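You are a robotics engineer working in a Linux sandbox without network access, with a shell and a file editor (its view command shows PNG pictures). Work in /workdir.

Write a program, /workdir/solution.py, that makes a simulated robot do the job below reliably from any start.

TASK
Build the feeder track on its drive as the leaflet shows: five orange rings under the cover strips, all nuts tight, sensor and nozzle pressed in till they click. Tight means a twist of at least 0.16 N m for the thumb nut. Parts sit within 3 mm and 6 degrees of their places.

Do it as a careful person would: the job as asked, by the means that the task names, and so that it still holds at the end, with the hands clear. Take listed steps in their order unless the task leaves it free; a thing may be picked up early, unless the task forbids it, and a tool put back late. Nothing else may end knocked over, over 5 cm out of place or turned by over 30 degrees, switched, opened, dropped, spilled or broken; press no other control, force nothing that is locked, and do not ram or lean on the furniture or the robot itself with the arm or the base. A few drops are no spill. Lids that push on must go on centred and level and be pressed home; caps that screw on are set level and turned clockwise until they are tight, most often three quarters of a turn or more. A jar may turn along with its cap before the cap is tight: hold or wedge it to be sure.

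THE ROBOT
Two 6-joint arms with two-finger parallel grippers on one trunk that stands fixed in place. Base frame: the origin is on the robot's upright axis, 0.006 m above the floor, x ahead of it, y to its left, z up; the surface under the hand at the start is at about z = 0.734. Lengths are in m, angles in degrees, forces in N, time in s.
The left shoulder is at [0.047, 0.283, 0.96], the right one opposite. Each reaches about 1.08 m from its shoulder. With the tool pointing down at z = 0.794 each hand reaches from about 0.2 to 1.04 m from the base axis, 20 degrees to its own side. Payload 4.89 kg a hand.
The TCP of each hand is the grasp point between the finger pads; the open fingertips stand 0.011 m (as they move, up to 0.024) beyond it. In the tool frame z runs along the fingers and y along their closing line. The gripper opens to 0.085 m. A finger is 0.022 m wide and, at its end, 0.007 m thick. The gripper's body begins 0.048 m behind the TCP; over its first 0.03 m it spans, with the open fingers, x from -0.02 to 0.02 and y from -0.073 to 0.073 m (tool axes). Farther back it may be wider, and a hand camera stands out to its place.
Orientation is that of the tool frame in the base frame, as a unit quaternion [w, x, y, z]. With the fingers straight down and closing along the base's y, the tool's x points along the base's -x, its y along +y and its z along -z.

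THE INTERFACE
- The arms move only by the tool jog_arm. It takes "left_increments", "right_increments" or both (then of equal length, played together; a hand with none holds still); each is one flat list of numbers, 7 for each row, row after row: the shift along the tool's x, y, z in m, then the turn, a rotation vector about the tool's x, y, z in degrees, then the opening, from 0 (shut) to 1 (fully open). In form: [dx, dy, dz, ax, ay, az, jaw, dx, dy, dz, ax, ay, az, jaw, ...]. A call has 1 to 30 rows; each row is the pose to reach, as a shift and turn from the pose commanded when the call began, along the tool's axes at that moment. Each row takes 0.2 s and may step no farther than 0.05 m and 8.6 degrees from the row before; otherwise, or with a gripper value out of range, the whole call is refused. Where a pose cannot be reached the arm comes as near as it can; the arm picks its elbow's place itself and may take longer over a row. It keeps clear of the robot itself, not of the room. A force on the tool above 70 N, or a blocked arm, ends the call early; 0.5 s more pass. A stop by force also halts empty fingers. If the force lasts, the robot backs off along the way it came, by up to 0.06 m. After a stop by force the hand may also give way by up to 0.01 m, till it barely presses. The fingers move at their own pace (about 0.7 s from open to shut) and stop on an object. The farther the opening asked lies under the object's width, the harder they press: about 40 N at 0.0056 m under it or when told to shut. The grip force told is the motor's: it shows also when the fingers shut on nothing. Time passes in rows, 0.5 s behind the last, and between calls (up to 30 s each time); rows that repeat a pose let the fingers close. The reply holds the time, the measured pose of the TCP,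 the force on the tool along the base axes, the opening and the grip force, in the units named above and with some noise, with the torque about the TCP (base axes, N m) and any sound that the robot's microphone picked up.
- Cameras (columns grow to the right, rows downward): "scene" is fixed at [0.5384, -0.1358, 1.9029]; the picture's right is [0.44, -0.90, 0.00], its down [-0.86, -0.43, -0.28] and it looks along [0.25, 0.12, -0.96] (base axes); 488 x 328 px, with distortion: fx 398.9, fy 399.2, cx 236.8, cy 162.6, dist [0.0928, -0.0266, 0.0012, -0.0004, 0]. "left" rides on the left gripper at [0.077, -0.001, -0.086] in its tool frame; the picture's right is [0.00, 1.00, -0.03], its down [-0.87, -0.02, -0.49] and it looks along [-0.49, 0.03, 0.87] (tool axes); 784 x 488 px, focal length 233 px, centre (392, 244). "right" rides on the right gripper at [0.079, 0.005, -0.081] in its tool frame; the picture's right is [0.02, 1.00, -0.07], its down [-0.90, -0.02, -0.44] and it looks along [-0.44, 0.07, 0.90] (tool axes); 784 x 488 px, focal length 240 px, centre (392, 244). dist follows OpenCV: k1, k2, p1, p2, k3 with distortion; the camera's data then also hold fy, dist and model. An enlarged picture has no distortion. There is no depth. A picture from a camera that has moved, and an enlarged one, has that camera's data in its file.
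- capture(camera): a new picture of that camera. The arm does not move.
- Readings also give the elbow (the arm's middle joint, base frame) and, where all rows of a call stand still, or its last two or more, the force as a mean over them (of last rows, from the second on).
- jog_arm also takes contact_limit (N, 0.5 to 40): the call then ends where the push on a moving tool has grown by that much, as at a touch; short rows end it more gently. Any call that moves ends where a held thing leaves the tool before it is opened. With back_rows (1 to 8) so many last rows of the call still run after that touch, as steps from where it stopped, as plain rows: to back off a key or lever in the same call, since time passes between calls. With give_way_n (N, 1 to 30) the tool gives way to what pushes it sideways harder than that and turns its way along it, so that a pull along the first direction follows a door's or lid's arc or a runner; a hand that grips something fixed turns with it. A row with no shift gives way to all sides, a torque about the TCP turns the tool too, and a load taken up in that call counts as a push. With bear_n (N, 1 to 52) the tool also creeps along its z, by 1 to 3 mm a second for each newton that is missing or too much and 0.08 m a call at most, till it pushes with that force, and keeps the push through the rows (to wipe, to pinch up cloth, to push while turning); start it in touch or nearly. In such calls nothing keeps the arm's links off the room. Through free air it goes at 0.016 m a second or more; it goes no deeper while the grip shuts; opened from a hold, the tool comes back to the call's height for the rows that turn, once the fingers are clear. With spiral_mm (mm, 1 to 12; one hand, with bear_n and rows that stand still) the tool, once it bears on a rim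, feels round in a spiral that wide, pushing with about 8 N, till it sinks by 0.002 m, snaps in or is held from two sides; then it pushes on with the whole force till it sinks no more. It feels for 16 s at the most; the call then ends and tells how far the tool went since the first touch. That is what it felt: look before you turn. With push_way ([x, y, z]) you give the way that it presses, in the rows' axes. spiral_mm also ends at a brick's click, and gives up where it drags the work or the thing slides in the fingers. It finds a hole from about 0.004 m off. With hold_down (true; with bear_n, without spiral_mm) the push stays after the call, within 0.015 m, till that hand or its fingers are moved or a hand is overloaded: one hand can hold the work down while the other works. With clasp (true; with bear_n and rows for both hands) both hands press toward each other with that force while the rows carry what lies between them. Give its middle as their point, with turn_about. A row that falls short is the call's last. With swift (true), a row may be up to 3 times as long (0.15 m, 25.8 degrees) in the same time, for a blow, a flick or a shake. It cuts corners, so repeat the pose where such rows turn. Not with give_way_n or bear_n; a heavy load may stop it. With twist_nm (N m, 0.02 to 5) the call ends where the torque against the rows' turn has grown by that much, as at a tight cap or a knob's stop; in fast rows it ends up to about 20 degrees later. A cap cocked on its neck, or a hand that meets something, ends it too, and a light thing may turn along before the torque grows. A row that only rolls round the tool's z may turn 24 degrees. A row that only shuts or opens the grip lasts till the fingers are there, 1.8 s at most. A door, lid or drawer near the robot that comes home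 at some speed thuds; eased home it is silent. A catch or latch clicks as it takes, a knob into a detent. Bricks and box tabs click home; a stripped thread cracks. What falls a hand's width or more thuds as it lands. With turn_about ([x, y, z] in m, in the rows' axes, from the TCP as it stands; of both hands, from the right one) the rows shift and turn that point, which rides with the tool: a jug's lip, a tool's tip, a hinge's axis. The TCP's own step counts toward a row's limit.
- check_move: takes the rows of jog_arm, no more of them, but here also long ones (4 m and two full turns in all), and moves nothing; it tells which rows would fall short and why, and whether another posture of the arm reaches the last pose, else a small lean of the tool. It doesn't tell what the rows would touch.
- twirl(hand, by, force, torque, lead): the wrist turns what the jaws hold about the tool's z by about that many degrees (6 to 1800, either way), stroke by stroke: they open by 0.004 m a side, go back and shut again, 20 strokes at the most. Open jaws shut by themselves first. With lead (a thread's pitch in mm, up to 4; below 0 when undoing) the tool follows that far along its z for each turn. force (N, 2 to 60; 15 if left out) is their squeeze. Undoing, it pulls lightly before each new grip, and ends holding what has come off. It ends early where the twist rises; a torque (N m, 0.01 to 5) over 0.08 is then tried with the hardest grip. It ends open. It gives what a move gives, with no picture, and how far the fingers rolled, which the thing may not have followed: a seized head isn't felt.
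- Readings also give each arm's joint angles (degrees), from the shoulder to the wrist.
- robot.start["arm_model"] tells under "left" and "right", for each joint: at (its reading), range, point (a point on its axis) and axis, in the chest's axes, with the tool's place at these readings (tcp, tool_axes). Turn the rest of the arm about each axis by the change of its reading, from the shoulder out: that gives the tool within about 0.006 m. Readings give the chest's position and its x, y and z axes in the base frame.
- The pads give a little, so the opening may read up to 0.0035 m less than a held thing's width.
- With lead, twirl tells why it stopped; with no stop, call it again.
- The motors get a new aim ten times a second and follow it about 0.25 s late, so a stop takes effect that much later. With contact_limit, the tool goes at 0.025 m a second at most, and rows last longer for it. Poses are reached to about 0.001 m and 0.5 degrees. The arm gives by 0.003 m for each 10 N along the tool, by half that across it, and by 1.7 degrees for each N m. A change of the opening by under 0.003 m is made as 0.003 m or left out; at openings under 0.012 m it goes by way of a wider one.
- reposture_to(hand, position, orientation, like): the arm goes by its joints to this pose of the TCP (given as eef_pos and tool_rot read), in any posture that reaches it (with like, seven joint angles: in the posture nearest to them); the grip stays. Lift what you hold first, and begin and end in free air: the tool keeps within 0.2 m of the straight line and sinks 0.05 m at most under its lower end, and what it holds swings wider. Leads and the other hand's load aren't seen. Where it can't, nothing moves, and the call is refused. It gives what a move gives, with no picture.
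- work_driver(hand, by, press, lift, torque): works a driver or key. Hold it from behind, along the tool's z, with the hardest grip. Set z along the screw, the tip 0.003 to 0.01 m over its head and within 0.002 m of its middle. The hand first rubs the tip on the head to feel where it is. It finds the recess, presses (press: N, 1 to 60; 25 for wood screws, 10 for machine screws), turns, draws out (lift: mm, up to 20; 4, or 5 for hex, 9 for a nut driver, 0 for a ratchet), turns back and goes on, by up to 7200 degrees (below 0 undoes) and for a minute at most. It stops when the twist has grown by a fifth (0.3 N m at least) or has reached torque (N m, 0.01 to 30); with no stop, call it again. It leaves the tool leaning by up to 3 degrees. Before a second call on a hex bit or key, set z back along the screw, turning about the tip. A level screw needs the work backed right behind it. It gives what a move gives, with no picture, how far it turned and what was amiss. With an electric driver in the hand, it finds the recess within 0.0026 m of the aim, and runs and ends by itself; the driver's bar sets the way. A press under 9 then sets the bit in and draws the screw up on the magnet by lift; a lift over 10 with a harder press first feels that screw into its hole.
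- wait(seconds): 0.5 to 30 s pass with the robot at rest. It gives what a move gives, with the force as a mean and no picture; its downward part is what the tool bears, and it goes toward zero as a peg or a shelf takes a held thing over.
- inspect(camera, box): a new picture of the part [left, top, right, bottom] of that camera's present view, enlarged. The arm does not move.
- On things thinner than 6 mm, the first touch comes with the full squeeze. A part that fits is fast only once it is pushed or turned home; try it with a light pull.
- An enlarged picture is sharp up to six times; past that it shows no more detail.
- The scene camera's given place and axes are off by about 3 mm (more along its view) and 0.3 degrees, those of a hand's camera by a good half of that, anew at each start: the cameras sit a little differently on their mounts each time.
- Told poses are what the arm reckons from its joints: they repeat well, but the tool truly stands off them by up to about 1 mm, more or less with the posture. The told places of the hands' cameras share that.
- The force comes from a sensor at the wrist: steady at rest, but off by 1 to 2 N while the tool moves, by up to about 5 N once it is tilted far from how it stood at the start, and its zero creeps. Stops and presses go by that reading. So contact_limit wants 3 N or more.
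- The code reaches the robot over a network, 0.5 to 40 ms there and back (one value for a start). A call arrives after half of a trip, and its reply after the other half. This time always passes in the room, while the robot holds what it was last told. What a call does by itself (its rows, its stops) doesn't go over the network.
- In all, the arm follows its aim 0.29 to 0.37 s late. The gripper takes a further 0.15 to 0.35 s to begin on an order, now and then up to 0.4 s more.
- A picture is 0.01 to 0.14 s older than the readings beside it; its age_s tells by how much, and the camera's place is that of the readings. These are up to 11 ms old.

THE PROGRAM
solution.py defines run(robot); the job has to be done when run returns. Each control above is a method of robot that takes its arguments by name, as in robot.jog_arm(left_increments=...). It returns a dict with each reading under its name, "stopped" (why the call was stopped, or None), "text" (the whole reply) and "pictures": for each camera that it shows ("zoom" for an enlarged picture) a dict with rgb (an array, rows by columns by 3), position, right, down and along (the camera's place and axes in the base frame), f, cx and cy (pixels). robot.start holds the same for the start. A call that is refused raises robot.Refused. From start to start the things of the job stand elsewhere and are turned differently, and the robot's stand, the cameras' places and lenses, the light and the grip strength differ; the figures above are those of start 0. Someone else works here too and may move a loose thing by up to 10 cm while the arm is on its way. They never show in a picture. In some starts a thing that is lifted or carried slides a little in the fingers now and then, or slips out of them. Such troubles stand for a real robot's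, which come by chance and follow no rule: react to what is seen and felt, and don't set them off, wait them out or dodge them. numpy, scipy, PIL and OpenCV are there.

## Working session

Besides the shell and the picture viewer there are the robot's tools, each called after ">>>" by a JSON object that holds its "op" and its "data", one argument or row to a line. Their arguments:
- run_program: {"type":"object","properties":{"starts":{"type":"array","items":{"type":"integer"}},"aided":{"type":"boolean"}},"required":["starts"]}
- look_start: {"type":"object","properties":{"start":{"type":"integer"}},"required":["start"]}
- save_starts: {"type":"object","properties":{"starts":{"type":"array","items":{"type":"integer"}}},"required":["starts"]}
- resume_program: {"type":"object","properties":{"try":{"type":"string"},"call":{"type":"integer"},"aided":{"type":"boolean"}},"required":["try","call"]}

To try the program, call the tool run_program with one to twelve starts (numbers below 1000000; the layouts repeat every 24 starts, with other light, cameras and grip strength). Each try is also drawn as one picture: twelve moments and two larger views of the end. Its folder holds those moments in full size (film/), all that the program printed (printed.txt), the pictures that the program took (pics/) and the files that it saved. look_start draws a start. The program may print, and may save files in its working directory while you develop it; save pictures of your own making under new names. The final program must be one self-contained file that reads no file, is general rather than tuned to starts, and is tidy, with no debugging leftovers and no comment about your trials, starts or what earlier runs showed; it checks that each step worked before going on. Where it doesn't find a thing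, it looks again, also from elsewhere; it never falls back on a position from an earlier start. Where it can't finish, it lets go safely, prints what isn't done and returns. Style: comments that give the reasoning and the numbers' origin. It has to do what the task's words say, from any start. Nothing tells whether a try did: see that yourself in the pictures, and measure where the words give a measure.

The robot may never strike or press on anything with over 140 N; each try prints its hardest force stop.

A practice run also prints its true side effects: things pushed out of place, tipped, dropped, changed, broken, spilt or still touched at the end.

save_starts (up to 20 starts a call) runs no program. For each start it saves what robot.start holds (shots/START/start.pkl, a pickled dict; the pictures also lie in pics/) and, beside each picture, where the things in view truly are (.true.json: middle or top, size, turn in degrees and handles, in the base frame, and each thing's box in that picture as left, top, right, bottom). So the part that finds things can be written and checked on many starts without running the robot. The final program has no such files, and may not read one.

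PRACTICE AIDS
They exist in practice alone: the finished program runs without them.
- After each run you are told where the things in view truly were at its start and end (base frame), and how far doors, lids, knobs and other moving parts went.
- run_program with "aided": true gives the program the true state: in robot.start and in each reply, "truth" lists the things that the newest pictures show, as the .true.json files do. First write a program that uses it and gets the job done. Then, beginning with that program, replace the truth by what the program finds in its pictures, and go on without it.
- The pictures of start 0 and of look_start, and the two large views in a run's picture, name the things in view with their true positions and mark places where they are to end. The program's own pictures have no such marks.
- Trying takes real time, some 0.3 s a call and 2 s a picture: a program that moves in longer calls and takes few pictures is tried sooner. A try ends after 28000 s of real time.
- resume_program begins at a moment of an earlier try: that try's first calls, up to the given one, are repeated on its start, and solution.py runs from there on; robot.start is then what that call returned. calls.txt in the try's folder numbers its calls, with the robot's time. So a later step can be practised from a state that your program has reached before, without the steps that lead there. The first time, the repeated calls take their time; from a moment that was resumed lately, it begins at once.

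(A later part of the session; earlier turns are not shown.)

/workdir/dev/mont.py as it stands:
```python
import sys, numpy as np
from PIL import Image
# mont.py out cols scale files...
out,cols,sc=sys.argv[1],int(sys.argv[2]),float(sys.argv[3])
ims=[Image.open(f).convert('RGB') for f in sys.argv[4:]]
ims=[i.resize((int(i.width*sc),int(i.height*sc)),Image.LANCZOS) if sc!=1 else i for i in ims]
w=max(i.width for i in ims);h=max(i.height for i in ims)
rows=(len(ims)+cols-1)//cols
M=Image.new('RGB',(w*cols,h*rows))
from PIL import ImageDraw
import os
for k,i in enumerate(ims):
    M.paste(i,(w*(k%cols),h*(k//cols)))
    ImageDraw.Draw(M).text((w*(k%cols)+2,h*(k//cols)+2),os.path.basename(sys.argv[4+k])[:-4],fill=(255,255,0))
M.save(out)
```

View /tmp/e146.png

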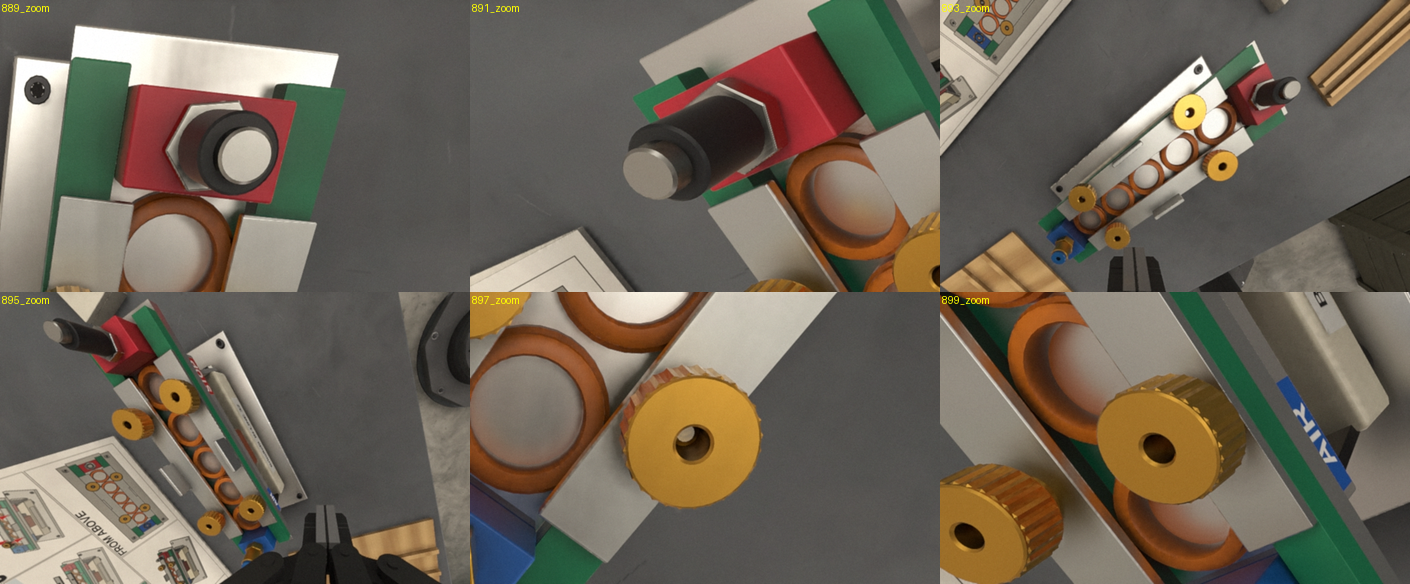

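>>> {"op": "run_program", "data": {
  "starts": [152,153,154,155,156,157,158,159]
}}

```text
start 152: the program ran to its end; ended at 1912 s after 938 calls; force stops 0; side effects: none; picture: runs/051_start152/film.png
truly, at the start (base frame, m): track bed middle [0.829, 0.608, 0.752], turned 102.0 degrees; guide rail middle [0.757, 0.585, 0.752], turned 111.0 degrees; cover strip middle [0.714, 0.389, 0.736], turned 18.0 degrees; guide rail middle [0.699, 0.589, 0.752], turned 111.0 degrees; cover strip middle [0.532, 0.551, 0.743], turned -82.0 degrees; stop block middle [0.963, -0.168, 0.749], turned 35.0 degrees; air block middle [0.902, -0.033, 0.749], turned 76.0 degrees; trial ring middle [0.804, 0.062, 0.751], turned 105.0 degrees; trial ring middle [0.825, 0.009, 0.751], turned 132.0 degrees; trial ring middle [0.848, -0.029, 0.751], turned 117.0 degrees; trial ring middle [0.871, -0.072, 0.751], turned -69.0 degrees; trial ring middle [0.889, -0.12, 0.751], turned -75.0 degrees; queue sensor middle [0.921, 0.193, 0.742], turned 120.0 degrees; blast nozzle middle [0.907, 0.311, 0.742], turned -24.0 degrees; thumb nut middle [0.761, -0.109, 0.742], turned 154.0 degrees; thumb nut middle [0.63, 0.225, 0.742], turned -5.0 degrees
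truly, at the end (base frame, m): track bed middle [0.79, 0.267, 0.814], turned 105.0 degrees; guide rail middle [0.812, 0.273, 0.822], turned -75.0 degrees; cover strip middle [0.809, 0.273, 0.835], turned 105.0 degrees; guide rail middle [0.768, 0.261, 0.822], turned -75.0 degrees; cover strip middle [0.77, 0.262, 0.835], turned -75.0 degrees; stop block middle [0.812, 0.178, 0.825], turned 105.0 degrees; air block middle [0.767, 0.356, 0.825], turned 105.0 degrees; trial ring middle [0.806, 0.204, 0.821], turned 118.0 degrees; trial ring middle [0.798, 0.236, 0.821], turned 143.0 degrees; trial ring middle [0.789, 0.268, 0.821], turned 134.0 degrees; trial ring middle [0.782, 0.298, 0.821], turned -112.0 degrees; trial ring middle [0.773, 0.331, 0.821], turned -73.0 degrees; queue sensor middle [0.812, 0.178, 0.847], turned 34.0 degrees; blast nozzle middle [0.767, 0.356, 0.845], turned 105.0 degrees; thumb nut middle [0.78, 0.214, 0.838], turned 2.0 degrees; thumb nut middle [0.824, 0.226, 0.838], turned -176.0 degrees
cover strip 1: a part slipped out of the fingers
thumb nut 1: a part slipped out of the fingers
sensor: a part slipped out of the fingers
The feeder track is built.

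start 153: the program ran to its end; ended at 2227 s after 1008 calls; force stops 0; side effects: none; picture: runs/051_start153/film.png
truly, at the start (base frame, m): track bed middle [0.902, 0.236, 0.754], turned 66.0 degrees; guide rail middle [0.832, 0.234, 0.754], turned 71.0 degrees; cover strip middle [0.718, 0.071, 0.745], turned 5.0 degrees; guide rail middle [0.784, 0.241, 0.754], turned -98.0 degrees; cover strip middle [0.743, 0.264, 0.759], turned -108.0 degrees; stop block middle [0.746, -0.468, 0.751], turned 138.0 degrees; air block middle [0.629, -0.2, 0.751], turned 18.0 degrees; trial ring middle [0.845, -0.256, 0.752], turned 80.0 degrees; trial ring middle [0.836, -0.304, 0.752], turned 80.0 degrees; trial ring middle [0.837, -0.353, 0.752], turned 94.0 degrees; trial ring middle [0.819, -0.4, 0.752], turned 80.0 degrees; trial ring middle [0.802, -0.447, 0.752], turned 87.0 degrees; queue sensor middle [0.678, -0.169, 0.744], turned -175.0 degrees; blast nozzle middle [0.71, -0.382, 0.744], turned -65.0 degrees; thumb nut middle [0.961, 0.003, 0.744], turned 158.0 degrees; thumb nut middle [0.968, -0.11, 0.744], turned 38.0 degrees
truly, at the end (base frame, m): track bed middle [0.849, -0.028, 0.821], turned -96.0 degrees; guide rail middle [0.873, -0.032, 0.83], turned -96.0 degrees; cover strip middle [0.871, -0.031, 0.844], turned 83.0 degrees; guide rail middle [0.825, -0.025, 0.83], turned 84.0 degrees; cover strip middle [0.827, -0.026, 0.844], turned -97.0 degrees; stop block middle [0.838, -0.126, 0.833], turned -97.0 degrees; air block middle [0.86, 0.07, 0.833], turned 84.0 degrees; trial ring middle [0.841, -0.098, 0.829], turned 75.0 degrees; trial ring middle [0.845, -0.064, 0.829], turned 76.0 degrees; trial ring middle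 [0.849, -0.029, 0.829], turned 84.0 degrees; trial ring middle [0.853, 0.006, 0.829], turned 31.0 degrees; trial ring middle [0.856, 0.04, 0.829], turned -61.0 degrees; queue sensor middle [0.838, -0.126, 0.857], turned 20.0 degrees; blast nozzle middle [0.86, 0.07, 0.855], turned 64.0 degrees; thumb nut middle [0.819, -0.078, 0.847], turned -2.0 degrees; thumb nut middle [0.868, -0.083, 0.847], turned 94.0 degrees
making room: a part slipped out of the fingers
ring 4: a part slipped out of the fingers
ring 4: a part slipped out of the fingers
ring 4: a part slipped out of the fingers
The feeder track is built.

start 154: the program ran to its end; ended at 2683 s after 1406 calls; force stops 0; side effects: none; picture: runs/051_start154/film.png
truly, at the start (base frame, m): track bed middle [0.93, 0.378, 0.754], turned -91.0 degrees; guide rail middle [0.872, 0.388, 0.754], turned 88.0 degrees; cover strip middle [0.663, 0.242, 0.749], turned 75.0 degrees; guide rail middle [0.808, 0.407, 0.754], turned 88.0 degrees; cover strip middle [0.737, 0.257, 0.75], turned -86.0 degrees; stop block middle [0.743, 0.129, 0.752], turned -34.0 degrees; air block middle [1.02, 0.166, 0.752], turned -88.0 degrees; trial ring middle [0.879, -0.051, 0.753], turned 94.0 degrees; trial ring middle [0.864, -0.099, 0.753], turned 93.0 degrees; trial ring middle [0.881, -0.155, 0.753], turned 96.0 degrees; trial ring middle [0.877, -0.215, 0.753], turned 165.0 degrees; trial ring middle [0.879, -0.265, 0.753], turned 92.0 degrees; queue sensor middle [0.712, -0.204, 0.745], turned 146.0 degrees; blast nozzle middle [0.718, -0.327, 0.744], turned -41.0 degrees; thumb nut middle [0.805, 0.028, 0.745], turned 21.0 degrees; thumb nut middle [0.665, 0.043, 0.745], turned -99.0 degrees
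truly, at the end (base frame, m): track bed middle [0.858, 0.126, 0.824], turned 95.0 degrees; guide rail middle [0.834, 0.124, 0.833], turned 95.0 degrees; cover strip middle [0.836, 0.124, 0.847], turned -85.0 degrees; guide rail middle [0.883, 0.128, 0.833], turned -85.0 degrees; cover strip middle [0.881, 0.128, 0.847], turned 95.0 degrees; stop block middle [0.867, 0.026, 0.836], turned -85.0 degrees; air block middle [0.849, 0.227, 0.836], turned -85.0 degrees; trial ring middle [0.862, 0.09, 0.832], turned 74.0 degrees; trial ring middle [0.864, 0.055, 0.832], turned 23.0 degrees; trial ring middle [0.858, 0.126, 0.832], turned 98.0 degrees; trial ring middle [0.855, 0.16, 0.832], turned 166.0 degrees; trial ring middle [0.852, 0.196, 0.832], turned 94.0 degrees; queue sensor middle [0.867, 0.026, 0.86], turned 82.0 degrees; blast nozzle middle [0.849, 0.227, 0.858], turned 113.0 degrees; thumb nut middle [0.888, 0.075, 0.85], turned 97.0 degrees; thumb nut middle [0.878, 0.182, 0.85], turned -103.0 degrees
rail 1: a part slipped out of the fingers
rail 2: the part has been moved
rail 2: the part was not where it had been
rail 2: a part slipped out of the fingers
rail 2: a part slipped out of the fingers
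rail 2: a part slipped out of the fingers
rail 2: a part slipped out of the fingers
ring 1: a part slipped out of the fingers
The feeder track is built.

start 155: the program ran to its end; ended at 1896 s after 868 calls; force stops 0; side effects: none; picture: runs/051_start155/film.png
truly, at the start (base frame, m): track bed middle [1.01, 0.229, 0.759], turned 100.0 degrees; guide rail middle [0.939, 0.2, 0.759], turned 99.0 degrees; cover strip middle [0.675, 0.263, 0.75], turned 71.0 degrees; guide rail middle [0.903, 0.214, 0.759], turned 93.0 degrees; cover strip middle [0.82, 0.18, 0.764], turned 133.0 degrees; stop block middle [0.766, -0.011, 0.756], turned 41.0 degrees; air block middle [0.62, -0.378, 0.756], turned -47.0 degrees; trial ring middle [0.835, -0.254, 0.758], turned -114.0 degrees; trial ring middle [0.83, -0.311, 0.758], turned 83.0 degrees; trial ring middle [0.818, -0.366, 0.758], turned 100.0 degrees; trial ring middle [0.816, -0.412, 0.758], turned -83.0 degrees; trial ring middle [0.811, -0.467, 0.758], turned 88.0 degrees; queue sensor middle [0.737, -0.258, 0.749], turned -123.0 degrees; blast nozzle middle [1.015, -0.399, 0.749], turned 90.0 degrees; thumb nut middle [0.632, -0.318, 0.749], turned 8.0 degrees; thumb nut middle [0.68, -0.474, 0.749], turned -41.0 degrees
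truly, at the end (base frame, m): track bed middle [0.848, -0.05, 0.822], turned 87.0 degrees; guide rail middle [0.87, -0.051, 0.83], turned 87.0 degrees; cover strip middle [0.827, -0.049, 0.843], turned -93.0 degrees; guide rail middle [0.824, -0.048, 0.83], turned -93.0 degrees; cover strip middle [0.869, -0.051, 0.843], turned 87.0 degrees; stop block middle [0.843, -0.142, 0.832], turned -93.0 degrees; air block middle [0.853, 0.043, 0.832], turned 87.0 degrees; trial ring middle [0.844, -0.116, 0.829], turned -120.0 degrees; trial ring middle [0.846, -0.083, 0.829], turned 85.0 degrees; trial ring middle [0.848, -0.051, 0.829], turned 94.0 degrees; trial ring middle [0.849, -0.017, 0.829], turned -91.0 degrees; trial ring middle [0.85, 0.016, 0.829], turned 87.0 degrees; queue sensor middle [0.843, -0.142, 0.855], turned 27.0 degrees; blast nozzle middle [0.853, 0.043, 0.853], turned 58.0 degrees; thumb nut middle [0.872, -0.002, 0.846], turned 37.0 degrees; thumb nut middle [0.822, -0.098, 0.846], turned -32.0 degrees
The feeder track is built.

start 156: the program ran to its end; ended at 1848 s after 880 calls; force stops 0; side effects: none; picture: runs/051_start156/film.png
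truly, at the start (base frame, m): track bed middle [0.934, 0.032, 0.763], turned 71.0 degrees; guide rail middle [0.857, 0.065, 0.764], turned 86.0 degrees; cover strip middle [0.616, -0.174, 0.755], turned 80.0 degrees; guide rail middle [0.815, 0.073, 0.764], turned 81.0 degrees; cover strip middle [0.702, -0.215, 0.755], turned -143.0 degrees; stop block middle [0.855, -0.677, 0.761], turned -45.0 degrees; air block middle [0.954, -0.315, 0.761], turned 40.0 degrees; trial ring middle [0.752, -0.395, 0.764], turned -138.0 degrees; trial ring middle [0.738, -0.437, 0.764], turned 83.0 degrees; trial ring middle [0.733, -0.488, 0.764], turned 128.0 degrees; trial ring middle [0.733, -0.548, 0.764], turned -57.0 degrees; trial ring middle [0.726, -0.608, 0.764], turned -164.0 degrees; queue sensor middle [0.718, -0.719, 0.754], turned 72.0 degrees; blast nozzle middle [0.814, -0.42, 0.754], turned 163.0 degrees; thumb nut middle [0.587, -0.475, 0.754], turned 81.0 degrees; thumb nut middle [0.683, -0.418, 0.754], turned -136.0 degrees
truly, at the end (base frame, m): track bed middle [0.831, -0.217, 0.828], turned -98.0 degrees; guide rail middle [0.854, -0.22, 0.836], turned -98.0 degrees; cover strip middle [0.81, -0.213, 0.85], turned -98.0 degrees; guide rail middle [0.808, -0.213, 0.836], turned 82.0 degrees; cover strip middle [0.852, -0.22, 0.85], turned 82.0 degrees; stop block middle [0.818, -0.31, 0.839], turned 82.0 degrees; air block middle [0.844, -0.124, 0.839], turned 82.0 degrees; trial ring middle [0.821, -0.283, 0.835], turned -144.0 degrees; trial ring middle [0.826, -0.25, 0.835], turned 79.0 degrees; trial ring middle [0.831, -0.217, 0.835], turned 118.0 degrees; trial ring middle [0.835, -0.184, 0.835], turned -60.0 degrees; trial ring middle [0.84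, -0.15, 0.835], turned -170.0 degrees; queue sensor middle [0.818, -0.31, 0.862], turned 22.0 degrees; blast nozzle middle [0.844, -0.123, 0.86], turned 2.0 degrees; thumb nut middle [0.801, -0.263, 0.852], turned -146.0 degrees; thumb nut middle [0.861, -0.17, 0.852], turned -19.0 degrees
sensor: the part was not where it had been
The feeder track is built.

start 157: the program ran to its end; ended at 1922 s after 957 calls; force stops 0; side effects: none; picture: runs/051_start157/film.png
truly, at the start (base frame, m): track bed middle [0.897, 0.508, 0.761], turned 79.0 degrees; guide rail middle [0.818, 0.508, 0.762], turned 90.0 degrees; cover strip middle [0.703, 0.485, 0.766], turned 113.0 degrees; guide rail middle [0.757, 0.515, 0.762], turned 96.0 degrees; cover strip middle [0.623, 0.459, 0.757], turned -40.0 degrees; stop block middle [0.706, 0.193, 0.759], turned -112.0 degrees; air block middle [1.094, -0.174, 0.759], turned 125.0 degrees; trial ring middle [0.864, 0.029, 0.76], turned -72.0 degrees; trial ring middle [0.879, -0.017, 0.76], turned 178.0 degrees; trial ring middle [0.893, -0.063, 0.76], turned 108.0 degrees; trial ring middle [0.908, -0.109, 0.76], turned 108.0 degrees; trial ring middle [0.925, -0.165, 0.76], turned 103.0 degrees; queue sensor middle [0.945, 0.008, 0.752], turned 110.0 degrees; blast nozzle middle [0.79, -0.217, 0.752], turned 30.0 degrees; thumb nut middle [0.793, 0.12, 0.752], turned 3.0 degrees; thumb nut middle [0.798, 0.008, 0.752], turned -116.0 degrees
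truly, at the end (base frame, m): track bed middle [0.87, 0.22, 0.829], turned -79.0 degrees; guide rail middle [0.894, 0.224, 0.838], turned -79.0 degrees; cover strip middle [0.892, 0.224, 0.852], turned 100.0 degrees; guide rail middle [0.846, 0.215, 0.838], turned -79.0 degrees; cover strip middle [0.848, 0.216, 0.852], turned -79.0 degrees; stop block middle [0.888, 0.123, 0.841], turned -79.0 degrees; air block middle [0.852, 0.316, 0.841], turned -79.0 degrees; trial ring middle [0.883, 0.151, 0.837], turned -61.0 degrees; trial ring middle [0.876, 0.186, 0.837], turned 132.0 degrees; trial ring middle [0.87, 0.22, 0.837], turned 47.0 degrees; trial ring middle [0.864, 0.255, 0.837], turned -172.0 degrees; trial ring middle [0.858, 0.288, 0.837], turned -179.0 degrees; queue sensor middle [0.888, 0.123, 0.864], turned 44.0 degrees; blast nozzle middle [0.852, 0.316, 0.862], turned 131.0 degrees; thumb nut middle [0.904, 0.173, 0.855], turned -50.0 degrees; thumb nut middle [0.884, 0.276, 0.855], turned 68.0 degrees
The feeder track is built.

start 158: the program ran to its end; ended at 1779 s after 908 calls; force stops 0; side effects: none; picture: runs/051_start158/film.png
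truly, at the start (base frame, m): track bed middle [0.924, 0.063, 0.765], turned 98.0 degrees; guide rail middle [0.835, 0.115, 0.765], turned 87.0 degrees; cover strip middle [0.93, -0.079, 0.754], turned -7.0 degrees; guide rail middle [0.778, 0.098, 0.765], turned -96.0 degrees; cover strip middle [0.687, -0.142, 0.759], turned -8.0 degrees; stop block middle [0.904, -0.542, 0.76], turned 110.0 degrees; air block middle [0.678, -0.355, 0.76], turned 59.0 degrees; trial ring middle [0.774, -0.373, 0.763], turned -124.0 degrees; trial ring middle [0.755, -0.42, 0.763], turned 49.0 degrees; trial ring middle [0.736, -0.464, 0.763], turned 70.0 degrees; trial ring middle [0.722, -0.509, 0.763], turned 48.0 degrees; trial ring middle [0.705, -0.559, 0.763], turned 53.0 degrees; queue sensor middle [0.675, -0.278, 0.754], turned -132.0 degrees; blast nozzle middle [0.816, -0.316, 0.761], turned 172.0 degrees; thumb nut middle [0.695, -0.688, 0.754], turned -179.0 degrees; thumb nut middle [0.652, -0.453, 0.754], turned -69.0 degrees
truly, at the end (base frame, m): track bed middle [0.798, -0.207, 0.827], turned 80.0 degrees; guide rail middle [0.776, -0.203, 0.835], turned -100.0 degrees; cover strip middle [0.778, -0.203, 0.848], turned -101.0 degrees; guide rail middle [0.821, -0.211, 0.835], turned -100.0 degrees; cover strip middle [0.819, -0.211, 0.848], turned 80.0 degrees; stop block middle [0.782, -0.299, 0.838], turned 80.0 degrees; air block middle [0.815, -0.116, 0.838], turned -100.0 degrees; trial ring middle [0.787, -0.272, 0.834], turned -137.0 degrees; trial ring middle [0.792, -0.24, 0.834], turned 45.0 degrees; trial ring middle [0.798, -0.207, 0.834], turned 59.0 degrees; trial ring middle [0.803, -0.175, 0.834], turned 131.0 degrees; trial ring middle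 [0.81, -0.144, 0.834], turned 45.0 degrees; queue sensor middle [0.782, -0.299, 0.86], turned 20.0 degrees; blast nozzle middle [0.815, -0.116, 0.858], turned 9.0 degrees; thumb nut middle [0.785, -0.154, 0.851], turned -23.0 degrees; thumb nut middle [0.83, -0.162, 0.851], turned -154.0 degrees
ring 4: a part slipped out of the fingers
The feeder track is built.

start 159: the program ran to its end; ended at 1727 s after 836 calls; force stops 0; side effects: none; picture: runs/051_start159/film.png
truly, at the start (base frame, m): track bed middle [0.92, 0.349, 0.754], turned 101.0 degrees; guide rail middle [0.847, 0.311, 0.755], turned 93.0 degrees; cover strip middle [0.604, 0.285, 0.745], turned 75.0 degrees; guide rail middle [0.785, 0.304, 0.755], turned 103.0 degrees; cover strip middle [0.641, 0.061, 0.745], turned -104.0 degrees; stop block middle [0.715, 0.021, 0.752], turned -111.0 degrees; air block middle [0.673, -0.243, 0.752], turned 98.0 degrees; trial ring middle [0.833, -0.234, 0.753], turned -94.0 degrees; trial ring middle [0.83, -0.282, 0.753], turned -94.0 degrees; trial ring middle [0.827, -0.331, 0.753], turned -94.0 degrees; trial ring middle [0.824, -0.379, 0.753], turned -88.0 degrees; trial ring middle [0.813, -0.424, 0.753], turned -126.0 degrees; queue sensor middle [0.956, -0.093, 0.744], turned -117.0 degrees; blast nozzle middle [1.004, -0.388, 0.744], turned 91.0 degrees; thumb nut middle [0.949, 0.017, 0.745], turned -165.0 degrees; thumb nut middle [0.698, -0.027, 0.745], turned 85.0 degrees
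truly, at the end (base frame, m): track bed middle [0.824, 0.016, 0.824], turned -85.0 degrees; guide rail middle [0.849, 0.018, 0.833], turned -85.0 degrees; cover strip middle [0.802, 0.014, 0.847], turned -85.0 degrees; guide rail middle [0.8, 0.014, 0.833], turned -85.0 degrees; cover strip middle [0.847, 0.018, 0.847], turned 94.0 degrees; stop block middle [0.833, -0.085, 0.836], turned -85.0 degrees; air block middle [0.816, 0.116, 0.836], turned -85.0 degrees; trial ring middle [0.831, -0.055, 0.832], turned -84.0 degrees; trial ring middle [0.828, -0.02, 0.832], turned -85.0 degrees; trial ring middle [0.825, 0.017, 0.832], turned -85.0 degrees; trial ring middle [0.821, 0.052, 0.832], turned -86.0 degrees; trial ring middle [0.818, 0.088, 0.832], turned 93.0 degrees; queue sensor middle [0.833, -0.085, 0.86], turned 114.0 degrees; blast nozzle middle [0.816, 0.116, 0.858], turned 115.0 degrees; thumb nut middle [0.853, -0.036, 0.85], turned 46.0 degrees; thumb nut middle [0.845, 0.071, 0.85], turned -106.0 degrees
The feeder track is built.
```

```bash
cd /workdir && python3 dev/mont.py /tmp/ends051.png 2 0.8 $(for s in 152 153 154 155 156 157 158 159; do ls runs/051_start$s/pics/*_zoom.png | sort -t/ -k4 -n | tail -1; done); md5sum solution.py runs/05[01]_*/solution.py | cut -c1-32 | sort | uniq -c; grep -c slipped runs/05[01]_*/printed.txt
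```

```text
     17 7dcba1c6d775cb04f293026c921553bf
runs/050_start144/printed.txt:0
runs/050_start145/printed.txt:0
runs/050_start146/printed.txt:1
runs/050_start147/printed.txt:0
runs/050_start148/printed.txt:0
runs/050_start149/printed.txt:1
runs/050_start150/printed.txt:0
runs/050_start151/printed.txt:0
runs/051_start152/printed.txt:3
runs/051_start153/printed.txt:4
runs/051_start154/printed.txt:6
runs/051_start155/printed.txt:0
runs/051_start156/printed.txt:0
runs/051_start157/printed.txt:0
runs/051_start158/printed.txt:1
runs/051_start159/printed.txt:0
```

View /tmp/ends051.png

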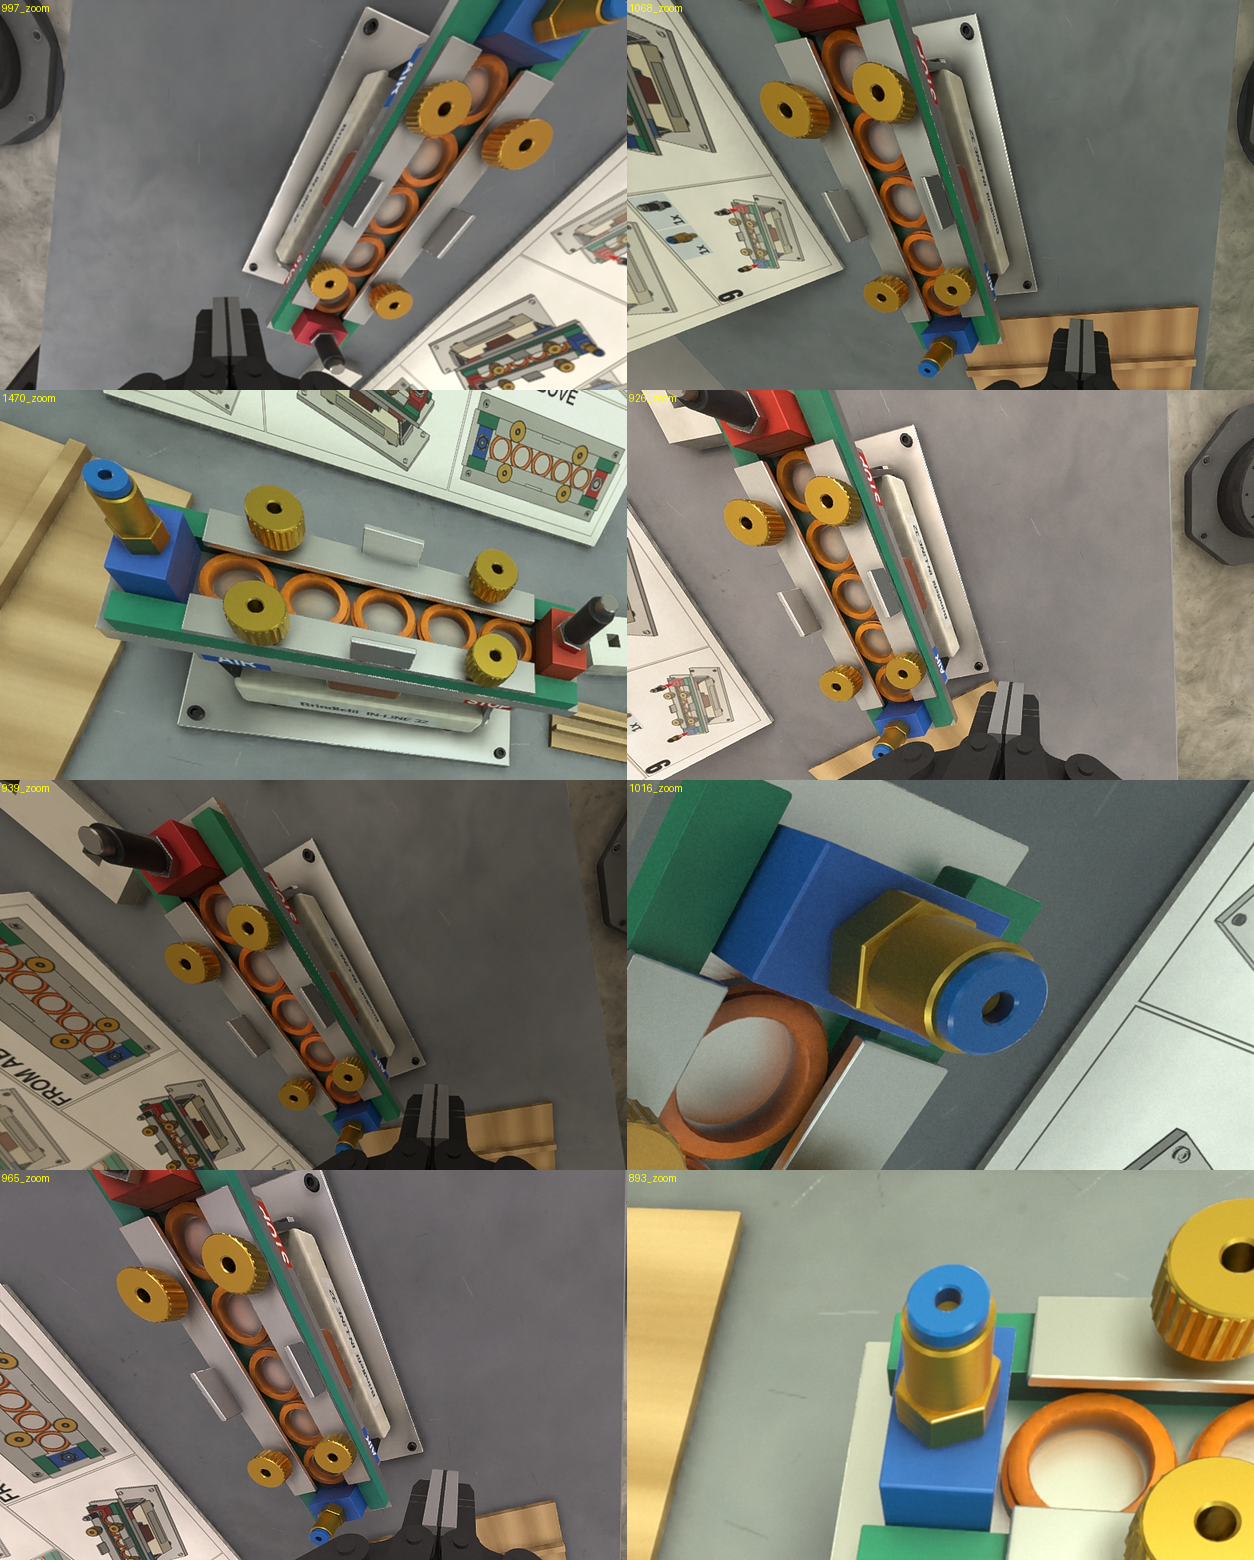

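View /workdir/runs/051_start154/film.png

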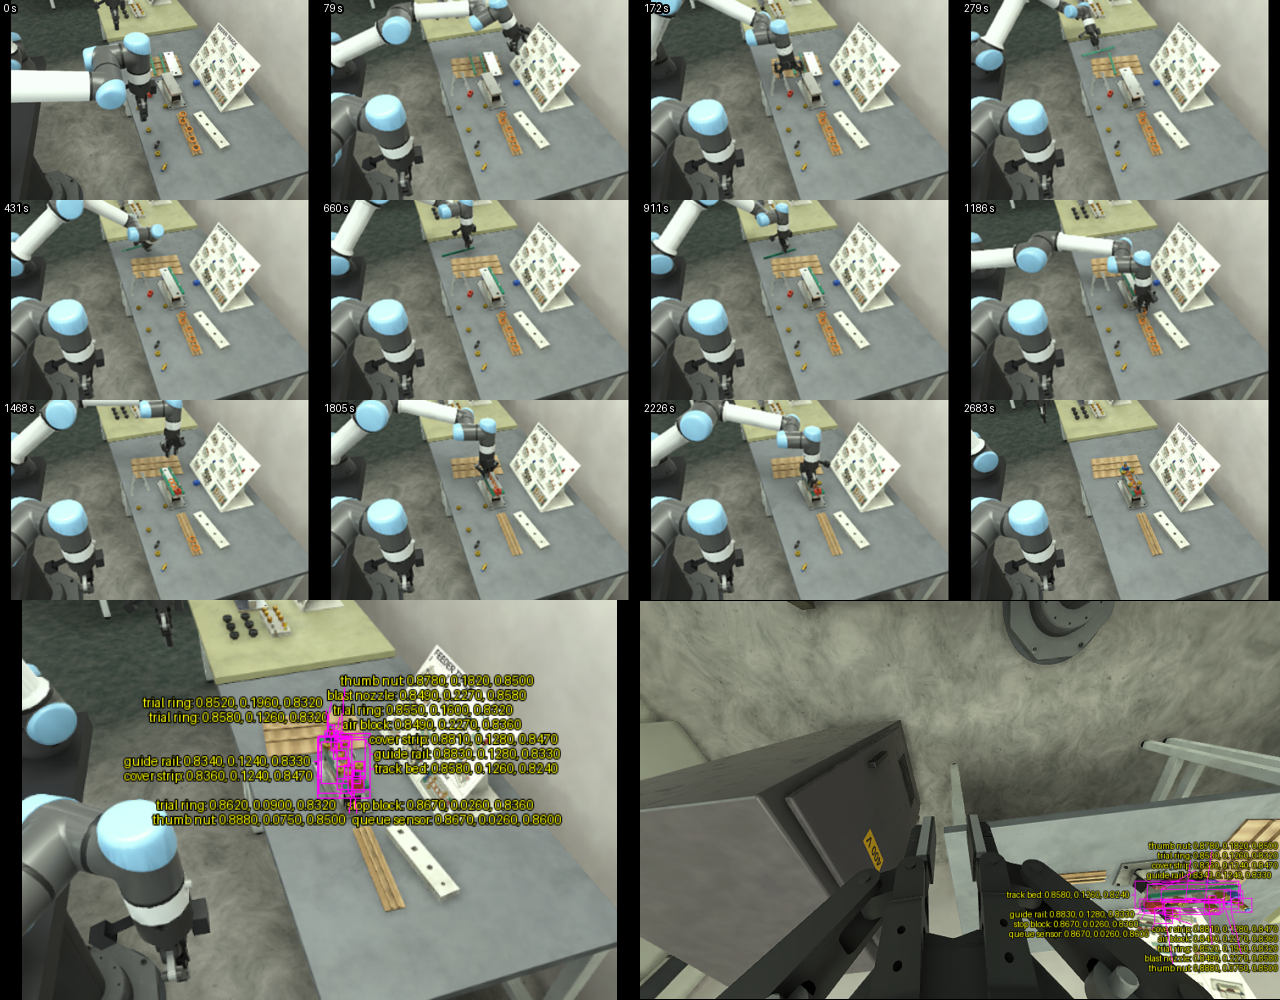

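```bash
cd /workdir && python3 dev/mont.py /tmp/e157.png 4 0.5 $(for s in 157 159; do ls runs/051_start$s/pics/*_zoom.png | sort -t/ -k4 -n | tail -6 | head -4; done)
```

```text
(no output)
```

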